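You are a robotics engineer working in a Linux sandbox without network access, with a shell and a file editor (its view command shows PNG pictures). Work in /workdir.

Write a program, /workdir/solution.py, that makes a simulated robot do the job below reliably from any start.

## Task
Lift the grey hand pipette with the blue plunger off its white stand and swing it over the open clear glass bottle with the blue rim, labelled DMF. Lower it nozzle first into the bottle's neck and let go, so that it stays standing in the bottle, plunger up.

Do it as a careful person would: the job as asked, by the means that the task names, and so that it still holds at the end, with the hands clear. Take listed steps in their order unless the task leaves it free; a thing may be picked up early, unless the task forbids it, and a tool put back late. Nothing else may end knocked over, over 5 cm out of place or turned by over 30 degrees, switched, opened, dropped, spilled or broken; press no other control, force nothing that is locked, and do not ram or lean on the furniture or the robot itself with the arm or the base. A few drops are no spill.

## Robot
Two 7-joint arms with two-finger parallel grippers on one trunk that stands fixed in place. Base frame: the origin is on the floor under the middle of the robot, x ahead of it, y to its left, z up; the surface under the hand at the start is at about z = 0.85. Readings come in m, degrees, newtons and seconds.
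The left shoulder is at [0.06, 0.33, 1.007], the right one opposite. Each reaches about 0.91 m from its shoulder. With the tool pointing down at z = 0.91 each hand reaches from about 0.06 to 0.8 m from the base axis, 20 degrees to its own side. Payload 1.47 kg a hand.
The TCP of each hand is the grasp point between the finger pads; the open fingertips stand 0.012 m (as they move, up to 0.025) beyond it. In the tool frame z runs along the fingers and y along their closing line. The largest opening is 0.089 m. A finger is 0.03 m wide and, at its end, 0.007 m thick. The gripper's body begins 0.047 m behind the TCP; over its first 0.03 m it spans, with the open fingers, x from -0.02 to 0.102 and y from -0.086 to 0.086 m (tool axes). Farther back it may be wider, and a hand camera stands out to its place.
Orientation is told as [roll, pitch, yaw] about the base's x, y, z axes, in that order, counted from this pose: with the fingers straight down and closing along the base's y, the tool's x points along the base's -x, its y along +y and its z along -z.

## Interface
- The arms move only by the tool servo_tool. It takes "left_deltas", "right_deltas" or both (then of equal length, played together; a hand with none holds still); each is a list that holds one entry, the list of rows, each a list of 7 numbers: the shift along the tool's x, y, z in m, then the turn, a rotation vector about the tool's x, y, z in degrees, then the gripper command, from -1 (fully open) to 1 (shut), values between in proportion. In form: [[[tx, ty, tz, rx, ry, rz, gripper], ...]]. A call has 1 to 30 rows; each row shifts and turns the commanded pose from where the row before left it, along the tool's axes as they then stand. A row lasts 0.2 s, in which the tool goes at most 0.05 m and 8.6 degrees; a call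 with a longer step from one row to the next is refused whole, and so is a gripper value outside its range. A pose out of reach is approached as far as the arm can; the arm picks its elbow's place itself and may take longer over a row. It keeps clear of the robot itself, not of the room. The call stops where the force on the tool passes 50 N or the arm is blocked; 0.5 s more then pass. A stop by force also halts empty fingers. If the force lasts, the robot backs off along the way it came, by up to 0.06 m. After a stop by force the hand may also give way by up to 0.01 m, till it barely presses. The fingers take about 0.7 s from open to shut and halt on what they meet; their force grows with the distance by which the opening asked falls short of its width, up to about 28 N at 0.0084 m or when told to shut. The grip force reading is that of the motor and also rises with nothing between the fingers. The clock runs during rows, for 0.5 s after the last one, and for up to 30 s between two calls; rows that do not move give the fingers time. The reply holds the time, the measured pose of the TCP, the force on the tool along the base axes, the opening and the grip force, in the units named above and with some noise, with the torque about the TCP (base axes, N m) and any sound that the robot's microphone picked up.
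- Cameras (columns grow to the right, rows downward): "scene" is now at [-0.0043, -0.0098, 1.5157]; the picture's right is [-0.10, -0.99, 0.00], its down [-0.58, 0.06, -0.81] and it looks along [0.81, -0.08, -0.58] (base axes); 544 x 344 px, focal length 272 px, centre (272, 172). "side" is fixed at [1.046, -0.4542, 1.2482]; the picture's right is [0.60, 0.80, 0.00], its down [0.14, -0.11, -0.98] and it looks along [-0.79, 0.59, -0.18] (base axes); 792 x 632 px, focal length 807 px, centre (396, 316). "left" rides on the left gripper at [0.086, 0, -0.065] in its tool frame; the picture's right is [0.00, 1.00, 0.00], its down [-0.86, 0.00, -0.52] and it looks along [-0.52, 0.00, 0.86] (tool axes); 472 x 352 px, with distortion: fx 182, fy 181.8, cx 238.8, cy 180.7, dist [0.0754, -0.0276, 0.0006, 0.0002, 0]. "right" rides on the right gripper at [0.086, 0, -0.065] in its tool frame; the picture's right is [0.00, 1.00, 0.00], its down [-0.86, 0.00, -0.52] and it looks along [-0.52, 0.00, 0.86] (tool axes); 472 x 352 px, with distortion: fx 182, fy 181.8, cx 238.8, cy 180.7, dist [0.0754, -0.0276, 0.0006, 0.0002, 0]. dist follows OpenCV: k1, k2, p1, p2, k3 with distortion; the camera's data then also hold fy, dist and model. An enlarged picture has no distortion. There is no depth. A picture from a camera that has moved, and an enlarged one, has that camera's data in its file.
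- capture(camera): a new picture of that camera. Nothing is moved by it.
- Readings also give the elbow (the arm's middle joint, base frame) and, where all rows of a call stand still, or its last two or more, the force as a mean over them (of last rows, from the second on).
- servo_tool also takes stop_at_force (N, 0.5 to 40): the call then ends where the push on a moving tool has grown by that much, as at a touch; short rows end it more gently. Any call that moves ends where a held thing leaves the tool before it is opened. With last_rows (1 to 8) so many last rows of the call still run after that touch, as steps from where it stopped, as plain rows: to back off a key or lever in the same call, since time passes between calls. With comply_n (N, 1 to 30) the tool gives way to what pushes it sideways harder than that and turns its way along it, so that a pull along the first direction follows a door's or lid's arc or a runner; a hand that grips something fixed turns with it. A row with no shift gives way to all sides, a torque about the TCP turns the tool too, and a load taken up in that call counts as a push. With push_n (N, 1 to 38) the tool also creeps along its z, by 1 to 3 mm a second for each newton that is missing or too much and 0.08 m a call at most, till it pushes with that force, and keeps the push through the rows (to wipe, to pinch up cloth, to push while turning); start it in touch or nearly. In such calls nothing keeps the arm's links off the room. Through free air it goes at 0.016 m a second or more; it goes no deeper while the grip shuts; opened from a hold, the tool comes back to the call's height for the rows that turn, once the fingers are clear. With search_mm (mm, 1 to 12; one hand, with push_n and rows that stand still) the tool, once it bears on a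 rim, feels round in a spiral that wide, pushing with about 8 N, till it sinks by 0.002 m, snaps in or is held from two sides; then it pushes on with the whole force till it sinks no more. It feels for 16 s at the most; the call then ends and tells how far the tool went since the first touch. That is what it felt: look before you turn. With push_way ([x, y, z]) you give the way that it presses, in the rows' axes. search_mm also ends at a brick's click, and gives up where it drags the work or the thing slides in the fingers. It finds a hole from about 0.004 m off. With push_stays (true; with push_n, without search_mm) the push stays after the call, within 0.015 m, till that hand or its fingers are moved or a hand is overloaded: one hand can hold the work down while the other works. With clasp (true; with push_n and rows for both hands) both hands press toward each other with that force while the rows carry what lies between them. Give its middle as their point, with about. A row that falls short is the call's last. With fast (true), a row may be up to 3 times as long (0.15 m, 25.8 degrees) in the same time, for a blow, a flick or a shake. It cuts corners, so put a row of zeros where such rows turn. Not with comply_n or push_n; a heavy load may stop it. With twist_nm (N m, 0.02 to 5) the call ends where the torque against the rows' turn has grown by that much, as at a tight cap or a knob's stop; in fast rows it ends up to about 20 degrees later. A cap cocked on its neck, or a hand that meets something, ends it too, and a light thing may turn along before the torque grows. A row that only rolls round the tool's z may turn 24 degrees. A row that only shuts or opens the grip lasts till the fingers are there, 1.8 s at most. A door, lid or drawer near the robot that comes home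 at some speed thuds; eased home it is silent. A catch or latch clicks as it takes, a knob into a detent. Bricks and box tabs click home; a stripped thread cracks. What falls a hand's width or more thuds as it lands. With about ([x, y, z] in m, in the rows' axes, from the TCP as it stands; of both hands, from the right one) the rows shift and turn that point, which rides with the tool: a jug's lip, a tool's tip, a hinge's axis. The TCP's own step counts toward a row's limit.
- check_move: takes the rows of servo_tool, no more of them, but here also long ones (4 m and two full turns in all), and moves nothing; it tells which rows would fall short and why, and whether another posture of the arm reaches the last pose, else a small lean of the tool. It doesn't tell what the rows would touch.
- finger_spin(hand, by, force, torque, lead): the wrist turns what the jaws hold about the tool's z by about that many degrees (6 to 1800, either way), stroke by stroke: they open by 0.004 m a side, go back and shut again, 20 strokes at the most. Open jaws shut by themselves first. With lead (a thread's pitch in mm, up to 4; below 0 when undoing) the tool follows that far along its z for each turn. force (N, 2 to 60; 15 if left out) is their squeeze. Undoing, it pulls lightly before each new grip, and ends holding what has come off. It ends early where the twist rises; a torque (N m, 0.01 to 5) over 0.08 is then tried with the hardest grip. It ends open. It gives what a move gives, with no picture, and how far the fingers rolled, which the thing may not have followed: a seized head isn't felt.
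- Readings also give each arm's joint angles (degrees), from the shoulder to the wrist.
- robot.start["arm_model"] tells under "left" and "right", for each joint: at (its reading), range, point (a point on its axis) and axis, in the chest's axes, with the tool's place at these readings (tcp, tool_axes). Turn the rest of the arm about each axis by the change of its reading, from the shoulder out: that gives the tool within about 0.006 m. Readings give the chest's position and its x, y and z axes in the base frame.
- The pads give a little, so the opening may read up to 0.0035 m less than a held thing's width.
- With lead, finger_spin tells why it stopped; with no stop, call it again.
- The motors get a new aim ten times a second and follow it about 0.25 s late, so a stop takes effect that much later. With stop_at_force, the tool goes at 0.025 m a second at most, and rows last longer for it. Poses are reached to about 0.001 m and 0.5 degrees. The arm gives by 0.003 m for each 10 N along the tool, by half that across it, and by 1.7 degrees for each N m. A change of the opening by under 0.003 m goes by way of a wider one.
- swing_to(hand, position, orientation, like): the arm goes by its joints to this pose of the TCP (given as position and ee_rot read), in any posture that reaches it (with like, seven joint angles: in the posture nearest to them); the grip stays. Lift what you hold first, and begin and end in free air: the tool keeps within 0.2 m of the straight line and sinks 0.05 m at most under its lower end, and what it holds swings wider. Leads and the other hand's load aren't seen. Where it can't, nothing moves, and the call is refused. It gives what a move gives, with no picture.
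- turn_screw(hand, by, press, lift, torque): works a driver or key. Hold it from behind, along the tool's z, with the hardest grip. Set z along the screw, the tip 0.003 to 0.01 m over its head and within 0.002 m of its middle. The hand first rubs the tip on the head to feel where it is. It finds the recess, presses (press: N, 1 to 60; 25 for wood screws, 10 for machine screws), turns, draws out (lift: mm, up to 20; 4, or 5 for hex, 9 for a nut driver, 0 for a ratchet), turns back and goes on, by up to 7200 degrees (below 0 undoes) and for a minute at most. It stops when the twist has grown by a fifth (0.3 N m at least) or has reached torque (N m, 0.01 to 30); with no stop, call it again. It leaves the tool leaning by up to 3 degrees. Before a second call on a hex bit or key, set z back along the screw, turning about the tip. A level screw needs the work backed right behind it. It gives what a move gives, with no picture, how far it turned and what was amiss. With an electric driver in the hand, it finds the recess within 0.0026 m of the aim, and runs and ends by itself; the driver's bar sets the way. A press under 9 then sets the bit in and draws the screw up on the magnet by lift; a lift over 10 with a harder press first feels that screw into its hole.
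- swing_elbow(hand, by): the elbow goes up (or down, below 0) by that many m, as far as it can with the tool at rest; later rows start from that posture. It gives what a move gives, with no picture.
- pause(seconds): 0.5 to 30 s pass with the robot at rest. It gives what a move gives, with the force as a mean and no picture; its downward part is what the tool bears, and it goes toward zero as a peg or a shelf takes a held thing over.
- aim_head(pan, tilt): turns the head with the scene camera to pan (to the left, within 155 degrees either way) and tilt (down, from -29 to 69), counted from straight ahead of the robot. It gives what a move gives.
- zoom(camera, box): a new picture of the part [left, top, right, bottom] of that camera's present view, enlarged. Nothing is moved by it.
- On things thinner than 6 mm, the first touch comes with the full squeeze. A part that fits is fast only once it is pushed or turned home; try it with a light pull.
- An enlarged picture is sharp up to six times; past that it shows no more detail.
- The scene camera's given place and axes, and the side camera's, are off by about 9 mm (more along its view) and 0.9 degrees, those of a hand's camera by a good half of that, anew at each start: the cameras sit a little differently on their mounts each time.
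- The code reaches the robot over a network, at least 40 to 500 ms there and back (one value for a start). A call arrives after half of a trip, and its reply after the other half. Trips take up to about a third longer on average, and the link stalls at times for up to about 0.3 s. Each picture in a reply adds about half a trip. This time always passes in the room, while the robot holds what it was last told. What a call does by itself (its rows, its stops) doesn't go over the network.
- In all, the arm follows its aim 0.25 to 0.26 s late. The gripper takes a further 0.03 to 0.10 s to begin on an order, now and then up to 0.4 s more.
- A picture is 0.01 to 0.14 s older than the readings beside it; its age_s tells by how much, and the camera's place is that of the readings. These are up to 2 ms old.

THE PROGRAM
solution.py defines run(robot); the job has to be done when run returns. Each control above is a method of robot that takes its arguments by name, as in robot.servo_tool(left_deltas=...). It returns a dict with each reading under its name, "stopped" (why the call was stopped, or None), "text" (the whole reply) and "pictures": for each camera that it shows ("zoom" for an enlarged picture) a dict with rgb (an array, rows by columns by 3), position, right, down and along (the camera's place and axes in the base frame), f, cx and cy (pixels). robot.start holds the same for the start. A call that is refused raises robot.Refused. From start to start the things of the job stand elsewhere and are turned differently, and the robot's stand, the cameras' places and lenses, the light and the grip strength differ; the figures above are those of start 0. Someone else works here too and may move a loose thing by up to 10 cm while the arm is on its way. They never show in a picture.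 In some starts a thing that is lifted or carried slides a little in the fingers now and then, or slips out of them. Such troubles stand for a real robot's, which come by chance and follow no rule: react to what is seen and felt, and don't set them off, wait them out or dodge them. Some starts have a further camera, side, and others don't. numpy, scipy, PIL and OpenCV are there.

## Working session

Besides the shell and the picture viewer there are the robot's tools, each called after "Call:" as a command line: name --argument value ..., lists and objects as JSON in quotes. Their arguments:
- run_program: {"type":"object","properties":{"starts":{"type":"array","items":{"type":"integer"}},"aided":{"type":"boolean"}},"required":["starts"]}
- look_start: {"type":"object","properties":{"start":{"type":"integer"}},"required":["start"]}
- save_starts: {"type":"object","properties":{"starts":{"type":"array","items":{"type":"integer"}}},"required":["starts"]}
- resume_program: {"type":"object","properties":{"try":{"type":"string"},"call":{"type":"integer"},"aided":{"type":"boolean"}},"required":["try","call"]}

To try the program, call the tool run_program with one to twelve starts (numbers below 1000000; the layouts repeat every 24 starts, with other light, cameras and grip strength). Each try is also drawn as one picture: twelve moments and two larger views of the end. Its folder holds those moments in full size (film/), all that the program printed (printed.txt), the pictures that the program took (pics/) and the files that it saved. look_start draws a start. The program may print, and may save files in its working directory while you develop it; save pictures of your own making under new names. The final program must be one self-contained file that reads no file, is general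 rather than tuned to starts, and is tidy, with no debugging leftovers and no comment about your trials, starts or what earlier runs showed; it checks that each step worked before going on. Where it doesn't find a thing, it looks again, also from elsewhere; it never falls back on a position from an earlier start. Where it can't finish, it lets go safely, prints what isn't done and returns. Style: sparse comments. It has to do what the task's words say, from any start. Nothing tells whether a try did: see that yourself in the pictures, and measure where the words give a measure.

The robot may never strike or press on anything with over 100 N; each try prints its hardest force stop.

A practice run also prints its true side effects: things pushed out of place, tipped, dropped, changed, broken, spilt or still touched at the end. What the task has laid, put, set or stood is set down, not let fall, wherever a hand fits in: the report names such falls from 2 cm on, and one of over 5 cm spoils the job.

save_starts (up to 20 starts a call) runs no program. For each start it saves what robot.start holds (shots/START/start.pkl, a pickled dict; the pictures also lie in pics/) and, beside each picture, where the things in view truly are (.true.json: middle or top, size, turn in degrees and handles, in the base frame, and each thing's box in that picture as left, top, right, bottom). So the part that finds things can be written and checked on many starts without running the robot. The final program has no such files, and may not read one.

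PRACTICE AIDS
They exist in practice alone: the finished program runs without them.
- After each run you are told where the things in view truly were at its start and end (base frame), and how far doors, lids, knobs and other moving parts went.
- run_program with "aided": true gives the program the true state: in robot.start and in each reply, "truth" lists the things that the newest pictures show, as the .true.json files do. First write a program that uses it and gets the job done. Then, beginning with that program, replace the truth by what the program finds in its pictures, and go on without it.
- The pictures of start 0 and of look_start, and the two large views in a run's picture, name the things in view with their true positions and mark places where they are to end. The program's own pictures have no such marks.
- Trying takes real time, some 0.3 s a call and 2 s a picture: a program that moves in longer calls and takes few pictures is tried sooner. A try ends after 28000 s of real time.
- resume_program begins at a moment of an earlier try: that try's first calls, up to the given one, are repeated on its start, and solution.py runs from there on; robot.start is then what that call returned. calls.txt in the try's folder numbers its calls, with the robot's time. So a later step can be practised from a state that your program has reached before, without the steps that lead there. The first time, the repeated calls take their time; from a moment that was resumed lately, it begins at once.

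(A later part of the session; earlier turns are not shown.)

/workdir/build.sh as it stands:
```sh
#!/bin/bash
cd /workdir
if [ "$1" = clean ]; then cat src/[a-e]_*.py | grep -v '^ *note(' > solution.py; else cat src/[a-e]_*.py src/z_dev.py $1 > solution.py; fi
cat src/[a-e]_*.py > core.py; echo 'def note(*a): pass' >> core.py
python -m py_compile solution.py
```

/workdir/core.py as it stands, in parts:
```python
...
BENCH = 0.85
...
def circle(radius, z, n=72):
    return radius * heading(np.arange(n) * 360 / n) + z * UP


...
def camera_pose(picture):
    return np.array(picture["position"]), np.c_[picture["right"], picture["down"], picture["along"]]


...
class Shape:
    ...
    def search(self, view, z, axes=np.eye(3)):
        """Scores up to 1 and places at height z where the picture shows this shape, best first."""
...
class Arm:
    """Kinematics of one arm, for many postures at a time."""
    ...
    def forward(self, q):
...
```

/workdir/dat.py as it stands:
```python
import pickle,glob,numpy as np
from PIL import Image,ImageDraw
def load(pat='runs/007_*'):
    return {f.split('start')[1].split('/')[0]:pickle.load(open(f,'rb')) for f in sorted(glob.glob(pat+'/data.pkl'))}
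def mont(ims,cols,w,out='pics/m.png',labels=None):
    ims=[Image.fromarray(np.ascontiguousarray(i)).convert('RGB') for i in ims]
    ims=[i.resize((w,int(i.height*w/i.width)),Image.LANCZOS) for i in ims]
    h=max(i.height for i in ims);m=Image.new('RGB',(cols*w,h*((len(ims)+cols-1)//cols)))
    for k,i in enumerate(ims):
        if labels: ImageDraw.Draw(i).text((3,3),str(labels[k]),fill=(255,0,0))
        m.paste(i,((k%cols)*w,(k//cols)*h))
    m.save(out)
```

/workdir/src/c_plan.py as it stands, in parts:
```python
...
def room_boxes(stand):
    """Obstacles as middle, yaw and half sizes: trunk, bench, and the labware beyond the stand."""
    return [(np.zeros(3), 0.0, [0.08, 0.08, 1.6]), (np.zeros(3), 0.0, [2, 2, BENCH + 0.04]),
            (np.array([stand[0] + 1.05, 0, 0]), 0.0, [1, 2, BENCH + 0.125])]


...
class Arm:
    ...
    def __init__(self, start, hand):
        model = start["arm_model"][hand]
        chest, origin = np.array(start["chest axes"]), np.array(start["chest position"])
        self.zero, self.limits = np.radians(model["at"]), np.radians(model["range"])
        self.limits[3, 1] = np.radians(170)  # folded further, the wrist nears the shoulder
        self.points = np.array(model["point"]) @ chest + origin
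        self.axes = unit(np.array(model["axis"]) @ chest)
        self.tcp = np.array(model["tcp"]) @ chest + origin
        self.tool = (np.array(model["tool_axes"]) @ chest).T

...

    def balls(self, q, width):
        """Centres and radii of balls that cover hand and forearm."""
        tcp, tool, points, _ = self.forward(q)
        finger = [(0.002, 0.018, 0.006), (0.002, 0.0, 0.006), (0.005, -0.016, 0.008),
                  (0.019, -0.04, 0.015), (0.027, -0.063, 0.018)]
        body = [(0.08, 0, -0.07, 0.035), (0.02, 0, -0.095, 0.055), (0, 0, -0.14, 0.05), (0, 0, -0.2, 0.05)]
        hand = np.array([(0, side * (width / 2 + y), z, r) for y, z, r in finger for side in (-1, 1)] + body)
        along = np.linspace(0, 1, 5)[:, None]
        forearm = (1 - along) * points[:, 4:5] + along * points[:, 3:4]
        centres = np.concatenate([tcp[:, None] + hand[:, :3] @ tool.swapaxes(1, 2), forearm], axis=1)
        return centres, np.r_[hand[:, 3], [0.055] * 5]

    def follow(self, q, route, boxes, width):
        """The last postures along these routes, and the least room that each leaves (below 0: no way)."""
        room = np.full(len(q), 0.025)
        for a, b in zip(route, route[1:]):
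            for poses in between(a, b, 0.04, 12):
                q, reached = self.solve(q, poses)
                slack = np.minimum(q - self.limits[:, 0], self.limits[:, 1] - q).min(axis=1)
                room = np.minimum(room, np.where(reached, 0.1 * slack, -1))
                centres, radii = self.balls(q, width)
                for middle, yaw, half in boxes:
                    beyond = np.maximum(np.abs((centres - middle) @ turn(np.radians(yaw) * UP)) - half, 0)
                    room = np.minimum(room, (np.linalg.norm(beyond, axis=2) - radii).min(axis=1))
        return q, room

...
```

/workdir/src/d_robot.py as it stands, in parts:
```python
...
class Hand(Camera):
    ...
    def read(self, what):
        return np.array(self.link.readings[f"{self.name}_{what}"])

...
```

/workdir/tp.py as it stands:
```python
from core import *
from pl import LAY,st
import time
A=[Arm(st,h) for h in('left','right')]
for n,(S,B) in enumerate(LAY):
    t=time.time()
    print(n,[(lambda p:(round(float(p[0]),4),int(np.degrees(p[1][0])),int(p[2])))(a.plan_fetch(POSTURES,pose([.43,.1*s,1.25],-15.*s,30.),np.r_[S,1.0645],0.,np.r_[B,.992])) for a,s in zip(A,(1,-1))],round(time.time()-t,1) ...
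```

```bash
cd /workdir && sed -n '/inspect/,$p' runs/009_start1014/log.txt | grep -v ' zoom ' | cut -c1-420 | head -24; echo; sed -n '/delivery/,$p' runs/009_start1012/log.txt | grep -v ' zoom ' | cut -c1-520 | head -24; grep -h 'inspect' runs/009_*/log.txt | awk '{print $5,$6,$7,$8}' | tr -d '[]' | awk '{printf "%.0f ", $3}'
```

```text
   # inspect 0.807 0.825 [-0.0309 -0.1459 38.3248] [ 0.177  -0.1716]
31 t=36.1 servo_tool l [0.4865, -0.0677, 1.0456] [-0.6, 75.1, 161.4] q[80, -3, -29, 130, -119, 37, 132] F[-0.4, -0.4, -1.5] w0.0209 27.2 
32 t=38.4 servo_tool l [0.4854, -0.0658, 1.2444] [1.3, 75.2, 163.3] q[81, -16, -27, 116, -88, 37, 90] F[0.9, -0.4, -0.2] w0.0 20.3  heard=thud, thud
   # SETBACK the pipette slipped out of the fingers
   # plans [(0.0541, 88, -18.0), (0.0368, 64, 18.0)]
   # stay 0.054 -18.0
33 t=39.9 servo_tool l [0.4854, -0.0654, 1.2445] [1.4, 75.3, 163.3] q[81, -16, -27, 116, -88, 37, 90] F[-0.4, 0.8, 0.2] w0.0 20.2 stopped in row 1 (left hand): the held thing left the tool; the commanded pose is now the measured one
   TEXT clock: 39.9 | left_position: [0.4854, -0.0654, 1.2445] | left_ee_rot: [1.4, 75.3, 163.3] | left_contact_force: [-0.4, 0.8, 0.2] | left_torque: [-0.01, 0.01, 0.0] | left_grip_width: 0.0 | left_finger_force: 20.2 | left_joint angles: [80.8, -15.5, -27.1, 115.7, -88.2, 37.1, 90.5] | left_elbow: [0.0782, 0.3655, 1.3039] | right_position: [0.2783, -0.4498, 1.2827] | right_ee_rot: [0.1, -0.3, 0.1] | right_contact_f
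   # SETBACK the left hand stopped 0.083 m short
   # plans [(0.0541, 88, -18.0), (0.0368, 64, 18.0)]
   # stay 0.054 -18.0
34 t=42.4 servo_tool l [0.42, -0.0272, 1.2093] [0.1, 70.0, 162.0] q[80, -29, -20, 130, -83, 46, 87] F[0.3, -0.1, -0.5] w0.0 20.5 
35 t=43.9 servo_tool l [0.4201, -0.0272, 1.2093] [0.1, 70.0, 162.0] q[80, -29, -20, 130, -83, 46, 87] F[-0.3, -0.2, 0.4] w0.0447 0.1 
   # SETBACK the pipette was not seen on its stand
37 t=45.4 servo_tool l [0.4206, -0.0269, 1.2439] [0.1, 70.0, 162.1] q[82, -29, -20, 125, -80, 48, 82] F[0.4, 0.4, -0.3] w0.0447 0.0 
38 t=51.1 swing_to l [0.2797, 0.45, 1.2821] [-0.1, 0.0, 0.0] q[60, -44, -31, 84, -29, 132, -164] F[-0.3, 0.1, 0.4] w0.0447 0.0 
39 t=52.3 aim_head {'pan': 0, 'tilt': 38}
40 t=None capture {'camera': 'scene'}
   # find scene False 0.22 0.261 0.125 [ 0.6371 -0.0395  1.0405]
   # find scene False 0.22 0.226 0.062 [0.4303 0.1325 1.0086]
   # find scene False 0.22 0.22 0.138 [0.4852 0.1498 0.9398]
   # find left False 0.22 0.281 0.087 [0.4085 0.2947 1.0589]
   # find scene False 0.22 0.225 0.175 [0.4794 0.1483 0.9476]
   # find scene False 0.22 0.218 0.075 [0.3773 0.1214 1.0622]

   # delivery 0.02 80.0
34 t=39.0 servo_tool r [0.6594, -0.1452, 1.244] [0.4, 75.1, -99.7] q[132, -80, -62, 82, -35, 59, -42] F[0.0, -0.3, -1.3] w0.0209 27.8 
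   # find right True 0.05 0.916 0.975 [ 0.6583 -0.1306  0.9927]
   # inspect 0.713 0.887 [-1.3784  0.9027 38.6512] [-0.1966 -0.6136]
37 t=41.2 servo_tool r [0.6562, -0.1412, 1.1658] [0.5, 75.1, -99.7] q[127, -88, -67, 94, -38, 53, -45] F[-0.1, -0.2, -1.3] w0.0209 28.4 
   # find right True 0.05 0.741 0.875 [ 0.6579 -0.1306  0.9926]
39 t=45.3 servo_tool r [0.6563, -0.1421, 1.095] [-0.3, 75.0, -100.1] q[124, -94, -72, 99, -42, 50, -48] F[0.4, 0.6, -1.1] w0.0209 27.9 
   # find right True 0.05 0.464 0.537 [ 0.6579 -0.1305  0.9924]
   # inspect 0.688 0.887 [-1.266   1.0903 39.054 ] [-0.0698 -0.4982]
42 t=49.2 servo_tool r [0.656, -0.1462, 1.0376] [3.3, 74.5, -97.0] q[122, -99, -76, 103, -45, 48, -52] F[-1.7, -0.3, -0.8] w0.0209 27.8 stopped in row 8 (right hand): the arm was blocked (forearm on something outside); the commanded pose is now the measured one
   TEXT clock: 49.2 | left_position: [0.2797, 0.4501, 1.2819] | left_ee_rot: [0.0, -0.1, -0.1] | left_contact_force: [0.4, 0.6, 0.6] | left_torque: [0.0, -0.04, 0.0] | left_grip_width: 0.0096 | left_finger_force: 0.0 | left_joint angles: [61.0, -44.8, -30.9, 83.7, -29.6, 132.7, -163.2] | left_elbow: [-0.0008, 0.4958, 1.2467] | right_position: [0.656, -0.1462, 1.0376] | right_ee_rot: [3.3, 74.5, -97.0] | right_contact_force: [-1.7, -0.3, -0.8] | right_torque: [0.01, 0.0, 0.02] | right_grip_width: 0.0209 | right_fing
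   # SETBACK the pipette did not go in
43 t=51.4 servo_tool r [0.6565, -0.1471, 1.2432] [-0.8, 74.8, -100.9] q[131, -80, -62, 83, -35, 59, -42] F[0.5, -0.6, -0.5] w0.0209 28.2 
   # find right True 0.14 0.84 0.925 [ 0.6581 -0.1305  0.9929]
   # delivery 0.021 90.0
46 t=53.3 servo_tool r [0.6582, -0.1416, 1.243] [0.1, 74.8, -90.1] q[140, -79, -61, 68, -30, 73, -51] F[-0.5, 0.2, -0.9] w0.0209 28.2 
   # find right True 0.05 0.91 1.0 [ 0.6578 -0.1304  0.9929]
   # inspect 0.709 0.887 [-1.7664  1.1716 38.8063] [-0.0849 -0.274 ]
49 t=55.5 servo_tool r [0.6578, -0.1418, 1.1661] [-0.1, 74.8, -89.8] q[134, -87, -65, 80, -32, 68, -54] F[0.8, 0.4, -1.1] w0.0209 27.5 
   # find right True 0.05 0.645 0.863 [ 0.6578 -0.1306  0.9925]
51 t=59.5 servo_tool r [0.6581, -0.1418, 1.0954] [0.3, 75.1, -90.0] q[131, -95, -69, 88, -36, 63, -57] F[-0.8, -0.8, -1.0] w0.0209 27.9 
   # find right True 0.05 0.473 0.562 [ 0.6576 -0.1305  0.9923]
   # inspect 0.713 0.887 [-1.8423  1.1196 38.9112] [-0.1707 -0.6027]
54 t=63.6 servo_tool r [0.6575, -0.141, 1.0355] [4.2, 74.6, -85.6] q[129, -100, -72, 91, -39, 62, -61] F[0.6, 0.1, -0.5] w0.0209 28.2 stopped in row 8 (right hand): the arm was blocked (forearm on something outside); the commanded pose is now the measured one
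38 38 35 39 39 39 39 39 35 39 40 40 39 39 39 39 39 38 39 39 39 39 39 39 38 41 40 41 39 39 38 39 39 39 40 40 39 40 40 39 
```

View /workdir/runs/009_start1014/film.png

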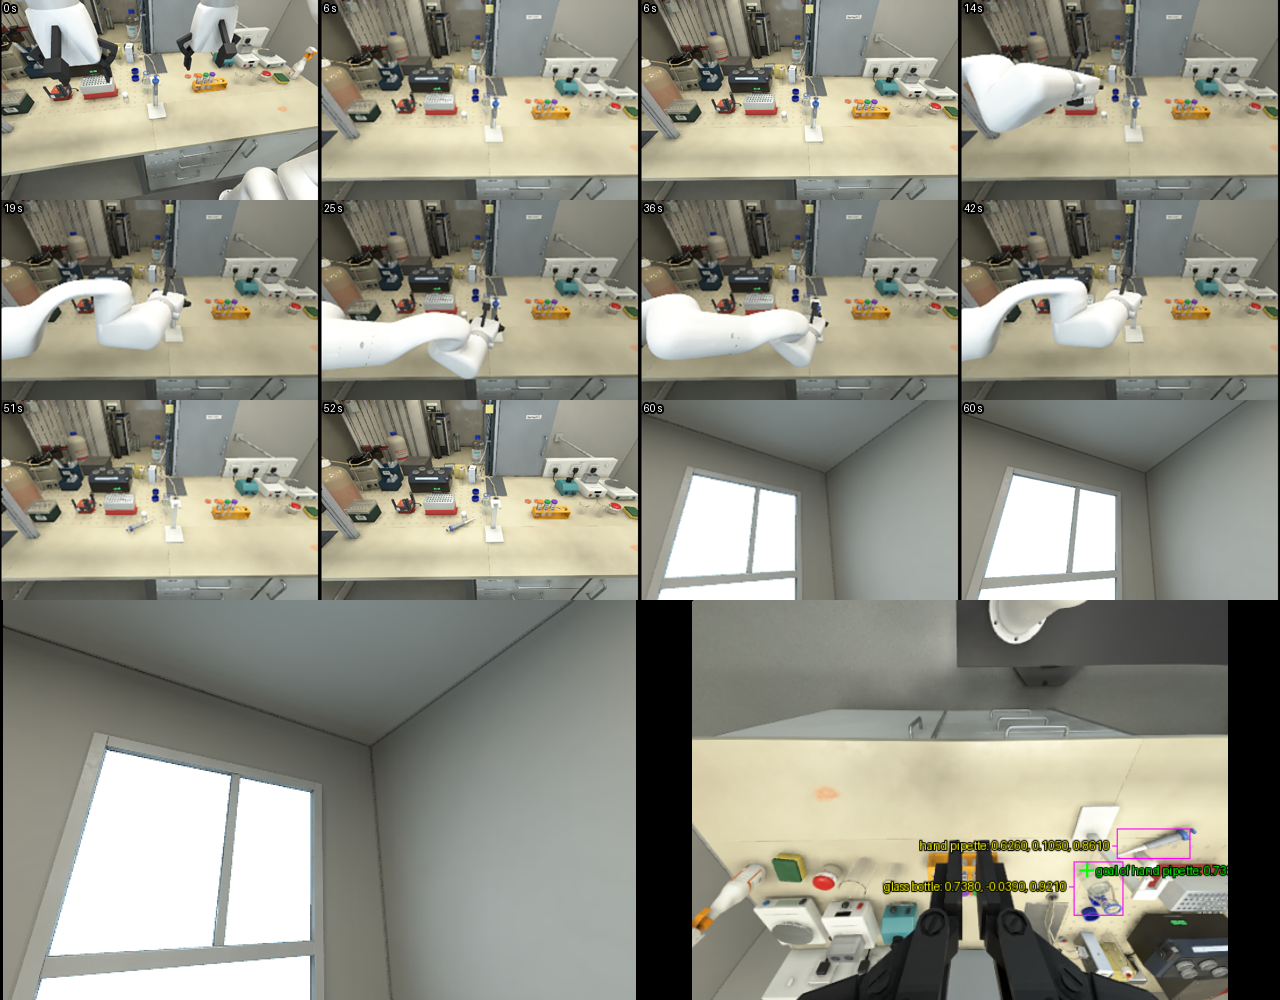

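```bash
cd /workdir && cat > ov.py <<'E'
from core import *
from dat import mont
import pickle,json,re,glob
from PIL import Image
np.set_printoptions(precision=3,suppress=True,linewidth=200)
st=pickle.load(open('shots/4/start.pkl','rb'))
A={h:Arm(st,h) for h in('left','right')}
for q in ([122,-99,-76,103,-45,48,-52],[129,-100,-72,91,-39,62,-61],[125,-89,-84,94,-22,55,-71]):
    t,R,P,X=A['right'].forward(np.radians([q]));print(t[0],'elbow',P[0,3],'wrist',P[0,4],'j5',X[0,4],'j6',X[0,5],'j4',X[0,3])
def balls(h,q):
    t,R,P,X=[v[0] for v in A[h].forward(np.radians([q]))];sg=1 if h=='left' else -1
    f=-sg*X[4];j=X[5]
    B=[(P[4]-f*s,.045,(255,0,0)) for s in(0,.18,.24,.3)]+[(P[4]-f*s+j*o,.035,(0,160,0)) for s,o in((0,.06),(.06,.06),(.12,.04))]+[(P[3],.05,(0,0,255)),(P[3]+X[3]*.06,.04,(0,160,160))]
    B+=[(t+R[:,2]*z+R[:,0]*x,r,(255,0,255)) for x,z,r in((0,-.09,.045),(0,-.14,.04),(0,-.2,.045),(0,-.247,.045))]
    return B
ims=[]
def draw(im,cam,qs,K=2):
    im=cv2.resize(im,None,fx=K,fy=K,interpolation=cv2.INTER_CUBIC);p,ax=camera_pose(cam)
    for h,q in qs.items():
        for c,r,col in balls(h,q):
            d=(c-p)@ax
            if d[2]>.1: cv2.circle(im,(int(K*(cam['cx']+cam['f']*d[0]/d[2])),int(K*(cam['cy']+cam['f']*d[1]/d[2]))),int(K*cam['f']*r/d[2]),col,2)
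    return im
for s in (0,7):
    s=pickle.load(open(f'shots/{s}/start.pkl','rb'));qs={h:s[h+'_joint angles'] for h in A}
    ims.append(draw(s['pictures']['side']['rgb'],s['pictures']['side'],qs)[:900]);
for run,h,names in(('009_start1014','left',('05','06')),('009_start1012','right',('04','06'))):
    cam=json.load(open(sorted(glob.glob(f'runs/{run}/pics/*scene.json'))[1]))
    L=[(float(m[1]),eval(m[2])) for l in open(f'runs/{run}/log.txt') if (m:=re.search(r't=([\d.]+) \w+ '+h[0]+r' .* q(\[.*?\])',l))]
    for n in names:
        f=glob.glob(f'runs/{run}/film/{n}_*')[0];t=float(f.split('_')[-1][:-5]);tt,q=min(L,key=lambda l:abs(l[0]-t));print(f,tt,q)
        ims.append(draw(np.array(Image.open(f).convert('RGB')),cam,{h:q}))
mont(ims,2,900)
E
python ov.py
```

```text
[ 0.655 -0.143  1.037] elbow [ 0.257 -0.55   0.974] wrist [ 0.553 -0.38   1.058] j5 [0.704 0.658 0.268] j6 [-0.583  0.319  0.747] j4 [-0.125 -0.257  0.958]
[ 0.657 -0.14   1.037] elbow [ 0.282 -0.525  0.972] wrist [ 0.592 -0.388  1.065] j5 [0.762 0.57  0.307] j6 [-0.504  0.225  0.834] j4 [-0.136 -0.323  0.937]
[ 0.654 -0.14   1.013] elbow [ 0.271 -0.54   1.018] wrist [ 0.584 -0.385  1.055] j5 [0.772 0.628 0.103] j6 [-0.324  0.249  0.913] j4 [-0.096 -0.046  0.994]
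runs/009_start1014/film/05_25s.png 24.9 [82, -19, -26, 140, -112, 43, 121]
runs/009_start1014/film/06_36s.png 36.1 [80, -3, -29, 130, -119, 37, 132]
runs/009_start1012/film/04_29s.png 29.5 [36, -13, -4, 142, -122, 38, 136]
runs/009_start1012/film/06_49s.png 49.2 [122, -99, -76, 103, -45, 48, -52]
```

View /workdir/pics/m.png

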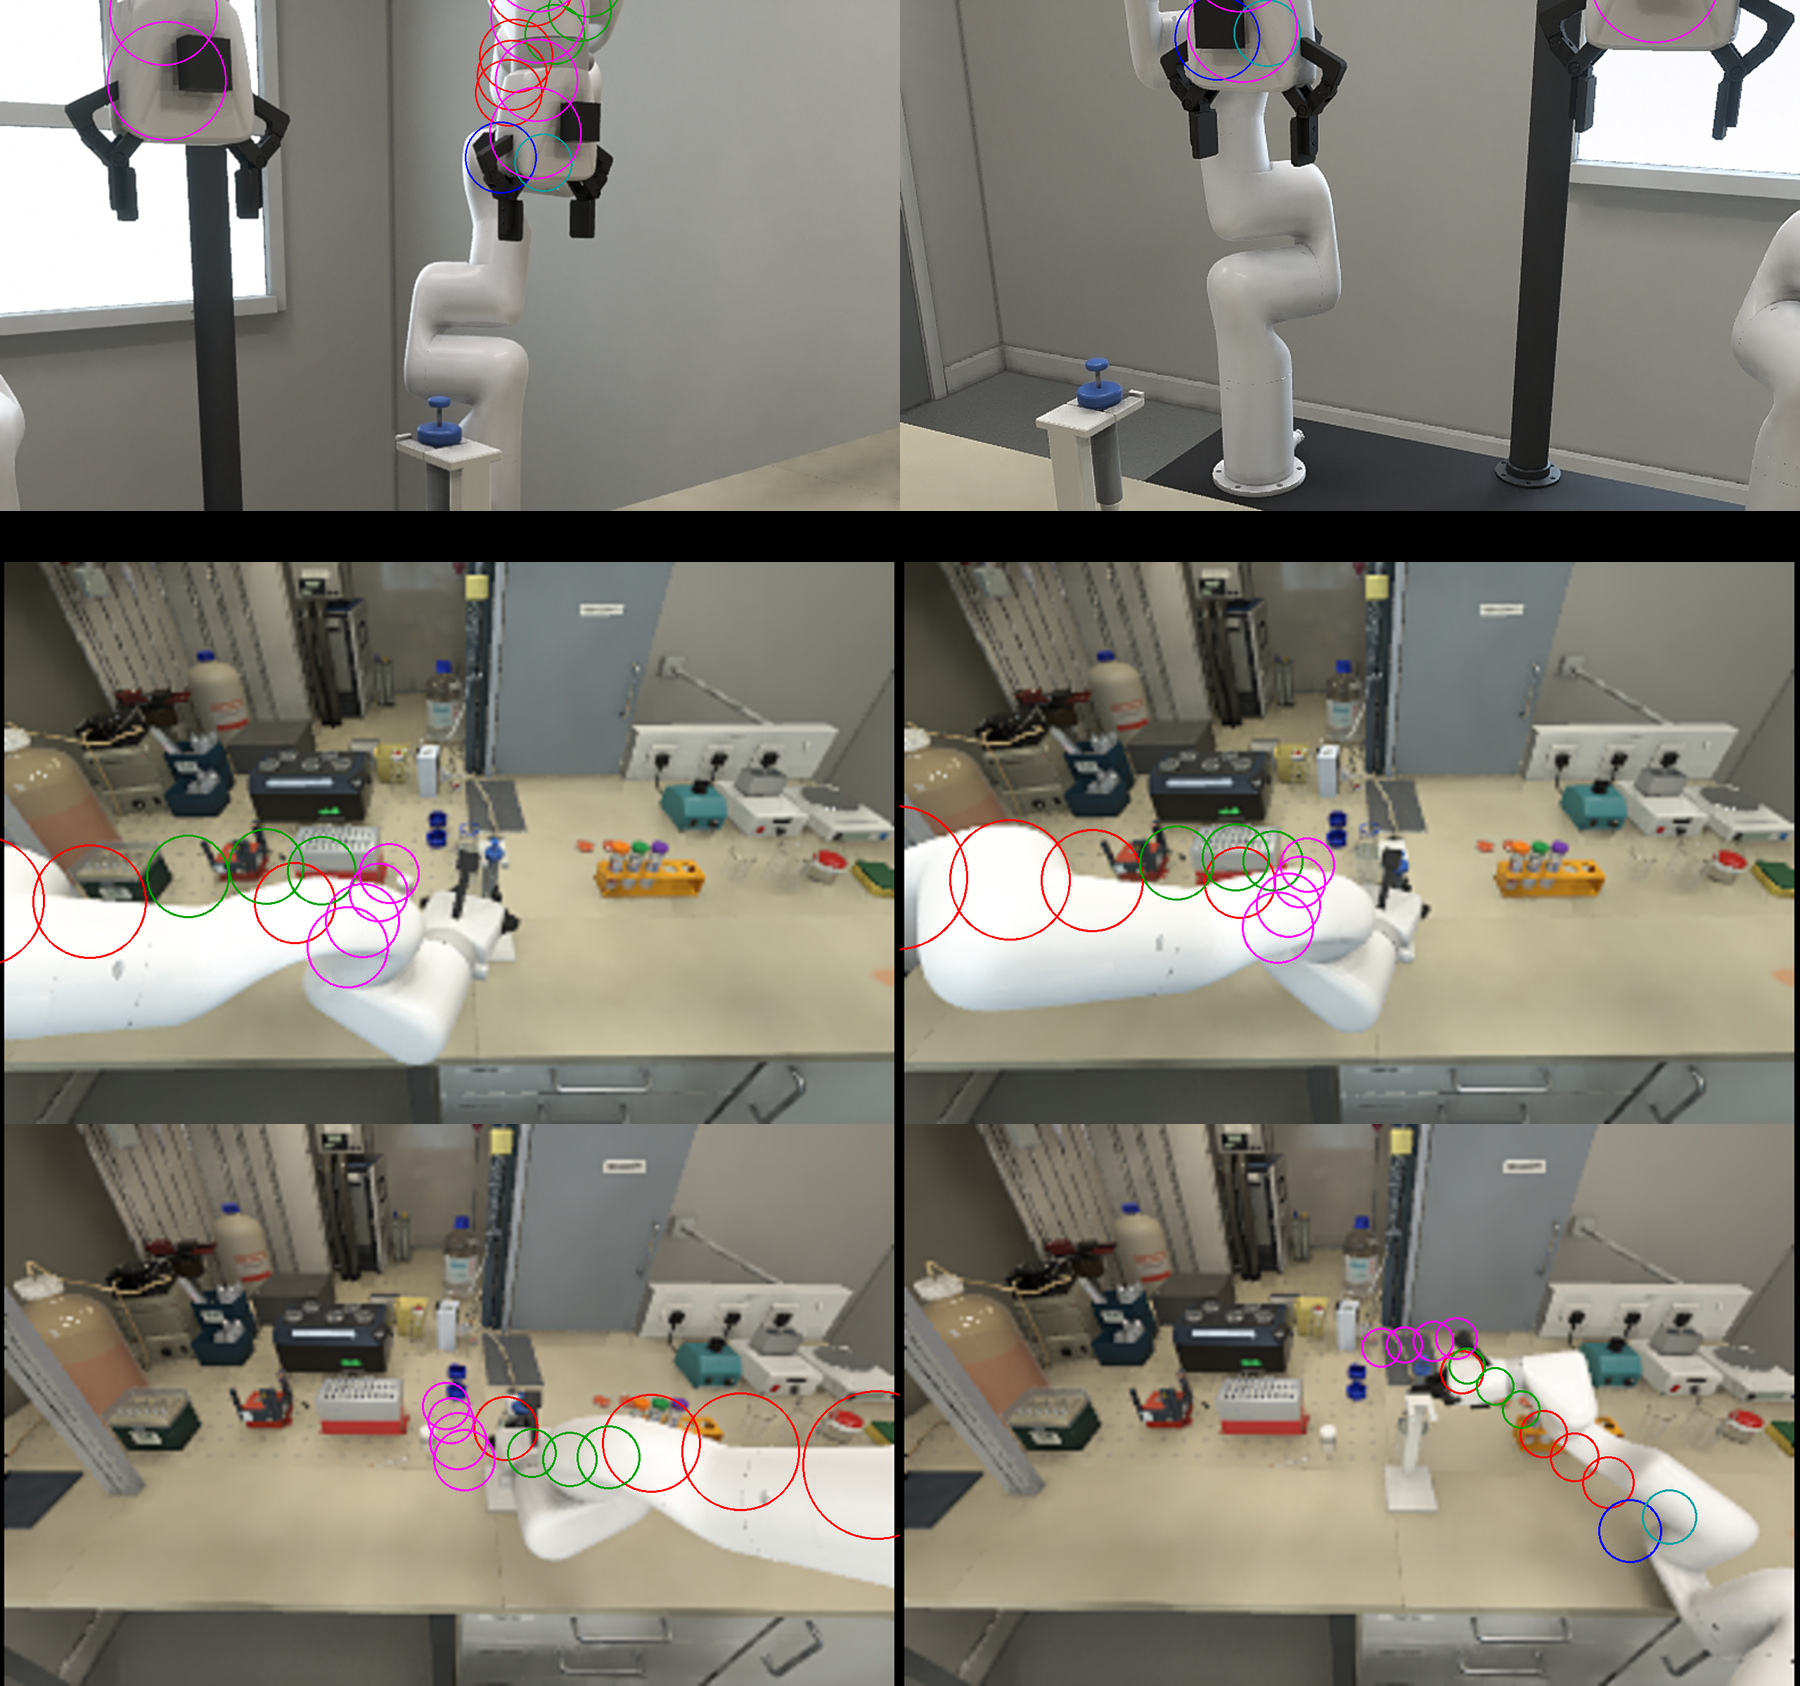

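```bash
cd /workdir && python - <<'E'
s=open('ov.py').read()
s=s.replace("Image.open(f).convert('RGB'))","Image.open(f).convert('RGB').resize((544,344)))").replace("for s in (0,7):","for s in ():")
s=s.replace("names in(('009_start1014','left',('05','06')),('009_start1012','right',('04','06')))","names in(('009_start1014','left',('04','07')),('009_start1012','right',('03','06')))")
s=s.replace("[(P[4]-f*s+j*o,.035,(0,160,0)) for s,o in((0,.06),(.06,.06),(.12,.04))]","[(P[4]-f*s+j*o,.035,(0,160,0)) for s,o in((0,.06),(.06,.06),(.12,.04))]+[(P[4]-f*s-j*o,.035,(255,160,0)) for s,o in((0,.06),(.06,.06),(.12,.04))]")
open('ov.py','w').write(s)
E
python ov.py >/dev/null; python -c "
from PIL import Image;print(Image.open('/workdir/runs/009_start1014/film/05_25s.png').size)"
```

```text
(640, 400)
```

View /workdir/pics/m.png

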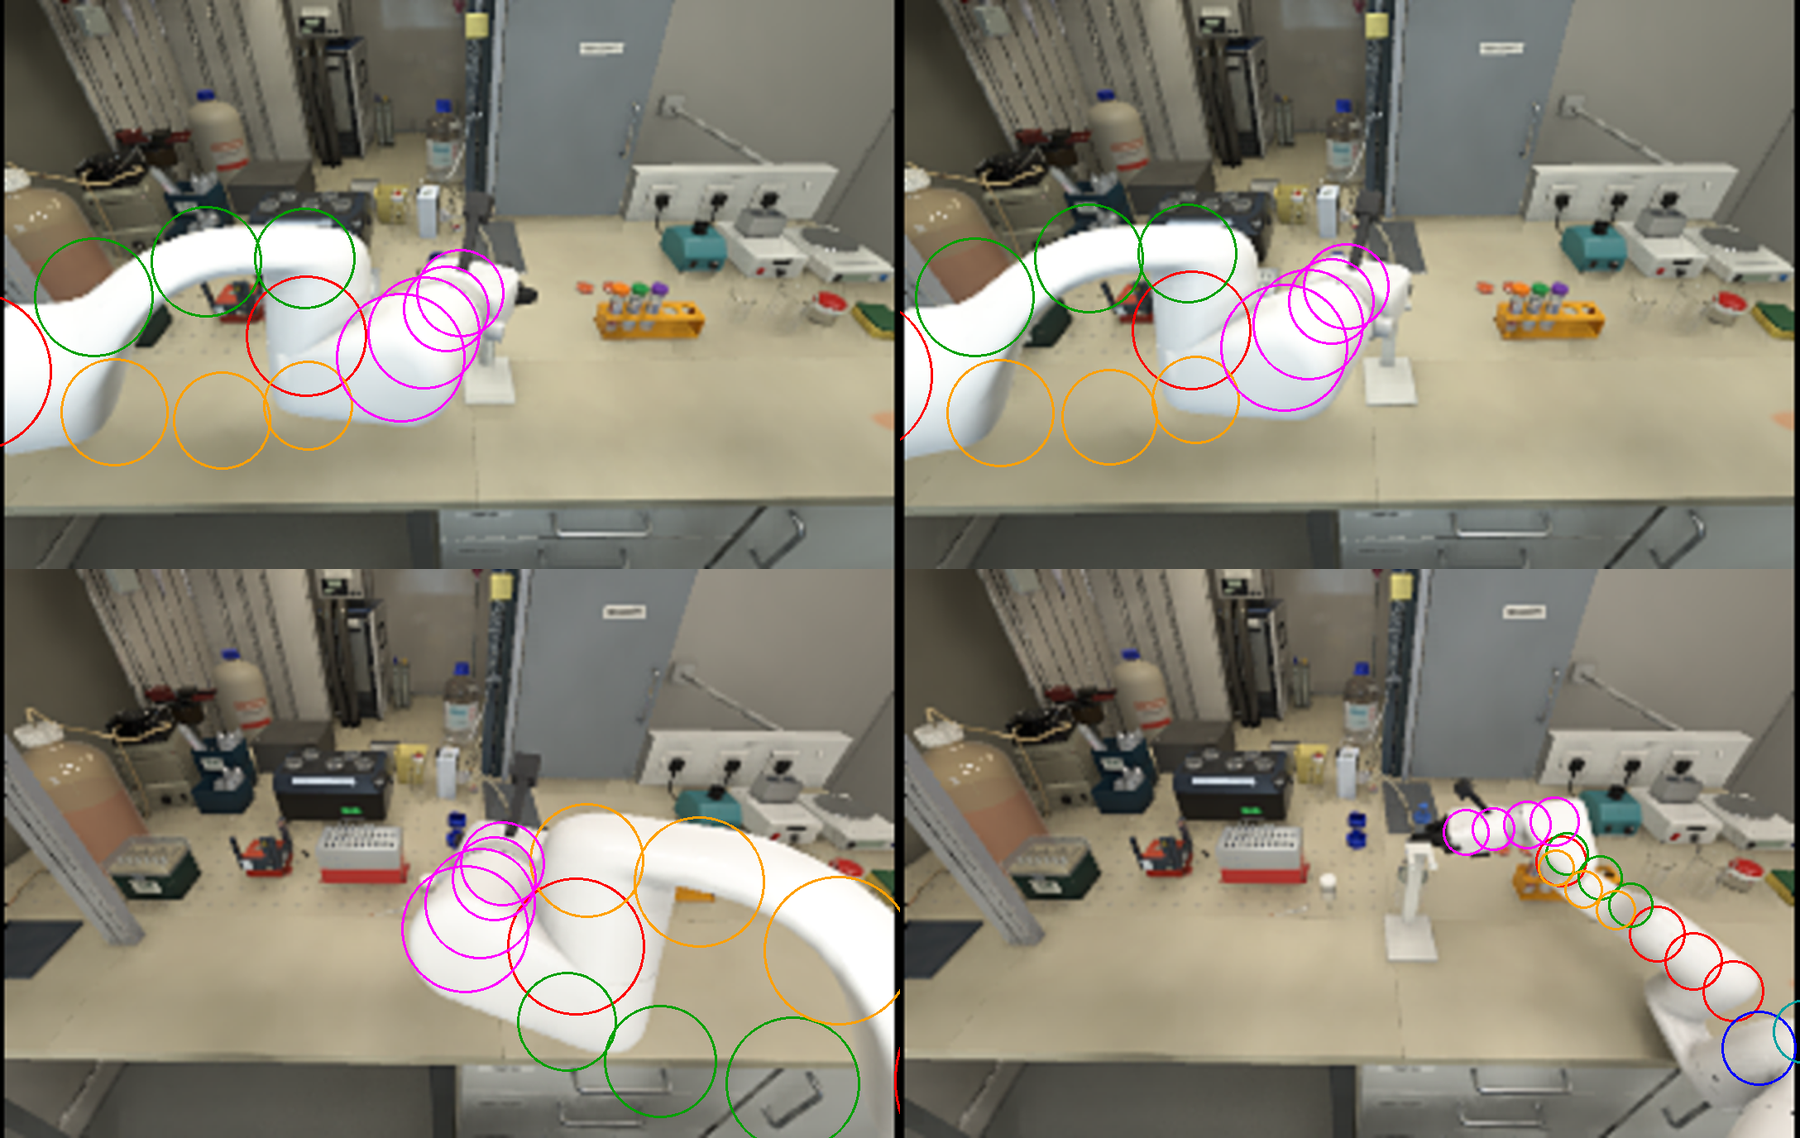

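```bash
cd /workdir && python - <<'E'
s=open('src/c_plan.py').read()
a=s.index('    def balls(');b=s.index('    def follow(')
s=s[:a]+'''    def balls(self, q, width):
        """Centres and radii of balls that cover the arm from the elbow on."""
        tcp, tool, points, axes = self.forward(q)
        finger = [(0.002, 0.018, 0.006), (0.002, 0.0, 0.006), (0.005, -0.016, 0.008),
                  (0.019, -0.04, 0.015), (0.027, -0.063, 0.018)]
        body = [(0.08, 0, -0.07, 0.035), (0.01, 0, -0.095, 0.05), (0, 0, -0.15, 0.048),
                (0, 0, -0.2, 0.048), (0, 0, -0.255, 0.05)]
        hand = np.array([(0, side * (width / 2 + y), z, r) for y, z, r in finger for side in (-1, 1)] + body)
        # From the wrist back along the forearm, and out along the axes of wrist and elbow.
        links = np.array([(0, -0.03, 0, 0.045), (0, 0.055, 0, 0.04), (0.06, 0.06, 0, 0.035), (0.12, 0.04, 0, 0.04),
                          (0.18, 0, 0, 0.047), (0.26, 0, 0, 0.05), (0.33, 0, 0.075, 0.052), (0.33, 0, -0.02, 0.05)])
        elbow = points[:, 3:4] + np.array([[-0.06], [0.075]]) * self.side * axes[:, 3:4]
        centres = [tcp[:, None] + hand[:, :3] @ tool.swapaxes(1, 2),
                   points[:, 4:5] + self.side * links[:, :3] @ axes[:, [4, 5, 3]], elbow]
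        return np.concatenate(centres, axis=1), np.r_[hand[:, 3], links[:, 3], 0.052, 0.052]

'''+s[b:]
s=s.replace('''        model = start["arm_model"][hand]
''','''        model, self.side = start["arm_model"][hand], 1 if hand == "left" else -1
''')
s=s.replace("[(np.zeros(3), 0.0, [0.08, 0.08, 1.6]), (np.zeros(3), 0.0, [2, 2, BENCH + 0.04]),","[(np.zeros(3), 0.0, [0.04, 0.04, 1.6]), (np.zeros(3), 0.0, [2, 2, BENCH + 0.01]),").replace("trunk, bench","mast, bench")
open('src/c_plan.py','w').write(s)
s=open('ov.py').read()
a=s.index('def balls');b=s.index('ims=[]')
s=s[:a]+'''def balls(h,q):
    c,r=A[h].balls(np.radians([q]),.021);print(h,(c[0,:,2]-r)[10:]);return [(c,r,(255,0,0) if k<15 else (0,160,0) if k<23 else (0,0,255)) for k,(c,r) in enumerate(zip(c[0],r))]
'''+s[b:]
s=s.replace("(('009_start1014','left',('04','07')),('009_start1012','right',('03','06')))","(('009_start1014','left',('06',)),('009_start1012','right',('06',)))")
open('ov.py','w').write(s)
E
./build.sh; python ov.py | tail -4; python tp.py | awk '{printf "%s  ", $0; if (NR%2==0) print ""}'
```

```text
runs/009_start1014/film/06_36s.png 36.1 [80, -3, -29, 130, -119, 37, 132]
left [1.101 1.025 1.032 1.046 1.058 1.09  1.155 1.2   1.217 1.218 1.264 1.302 1.307 1.252 1.248]
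runs/009_start1012/film/06_49s.png 49.2 [122, -99, -76, 103, -45, 48, -52]
right [1.098 1.022 1.03  1.043 1.056 1.035 0.977 0.962 0.956 0.963 0.938 0.846 0.939 0.979 0.85 ]
0 [(0.055, 40, 0), (0.0552, 64, 0)] 0.7  1 [(0.057, 88, 0), (0.0556, 64, 0)] 0.6  
2 [(0.0558, 64, 0), (-1.0, 64, -18)] 0.6  3 [(0.0558, 40, 0), (0.0551, 88, -18)] 0.6  
4 [(-1.0, 64, -18), (-1.0, 64, -18)] 0.7  5 [(0.0548, 64, 0), (0.0547, 88, -18)] 0.6  
6 [(0.0529, 40, 0), (0.0363, 64, 0)] 0.7  7 [(0.0574, 88, 0), (0.0553, 40, -18)] 0.6  
8 [(0.0558, 64, 0), (0.0547, 64, -18)] 0.6  9 [(0.0552, 40, 0), (0.0549, 64, -18)] 0.6  
10 [(0.0562, 88, 0), (0.0549, 64, -18)] 0.6  11 [(0.0558, 40, 0), (0.0539, 88, -18)] 0.6  
12 [(0.0558, 40, 0), (0.0401, 40, -18)] 0.6  13 [(-1.0, 64, -18), (-1.0, 64, -18)] 0.6  
14 [(0.0558, 40, 0), (0.055, 64, 0)] 0.7  15 [(0.056, 40, 0), (0.0549, 88, -18)] 0.7  
16 [(0.0548, 40, 0), (0.0541, 88, -18)] 0.6  17 [(-1.0, 64, -18), (0.0478, 64, -18)] 0.6  
18 [(0.0544, 40, 0), (0.0543, 64, -18)] 0.6  19 [(0.0548, 40, 0), (0.0543, 64, -18)] 0.7  
20 [(0.0552, 40, 0), (0.0549, 64, -18)] 0.7  21 [(0.0554, 40, 0), (0.0549, 88, -18)] 0.7  
22 [(0.056, 40, 0), (0.0549, 64, -18)] 0.5  23 [(0.0562, 40, 0), (-1.0, 64, -18)] 0.7  
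```

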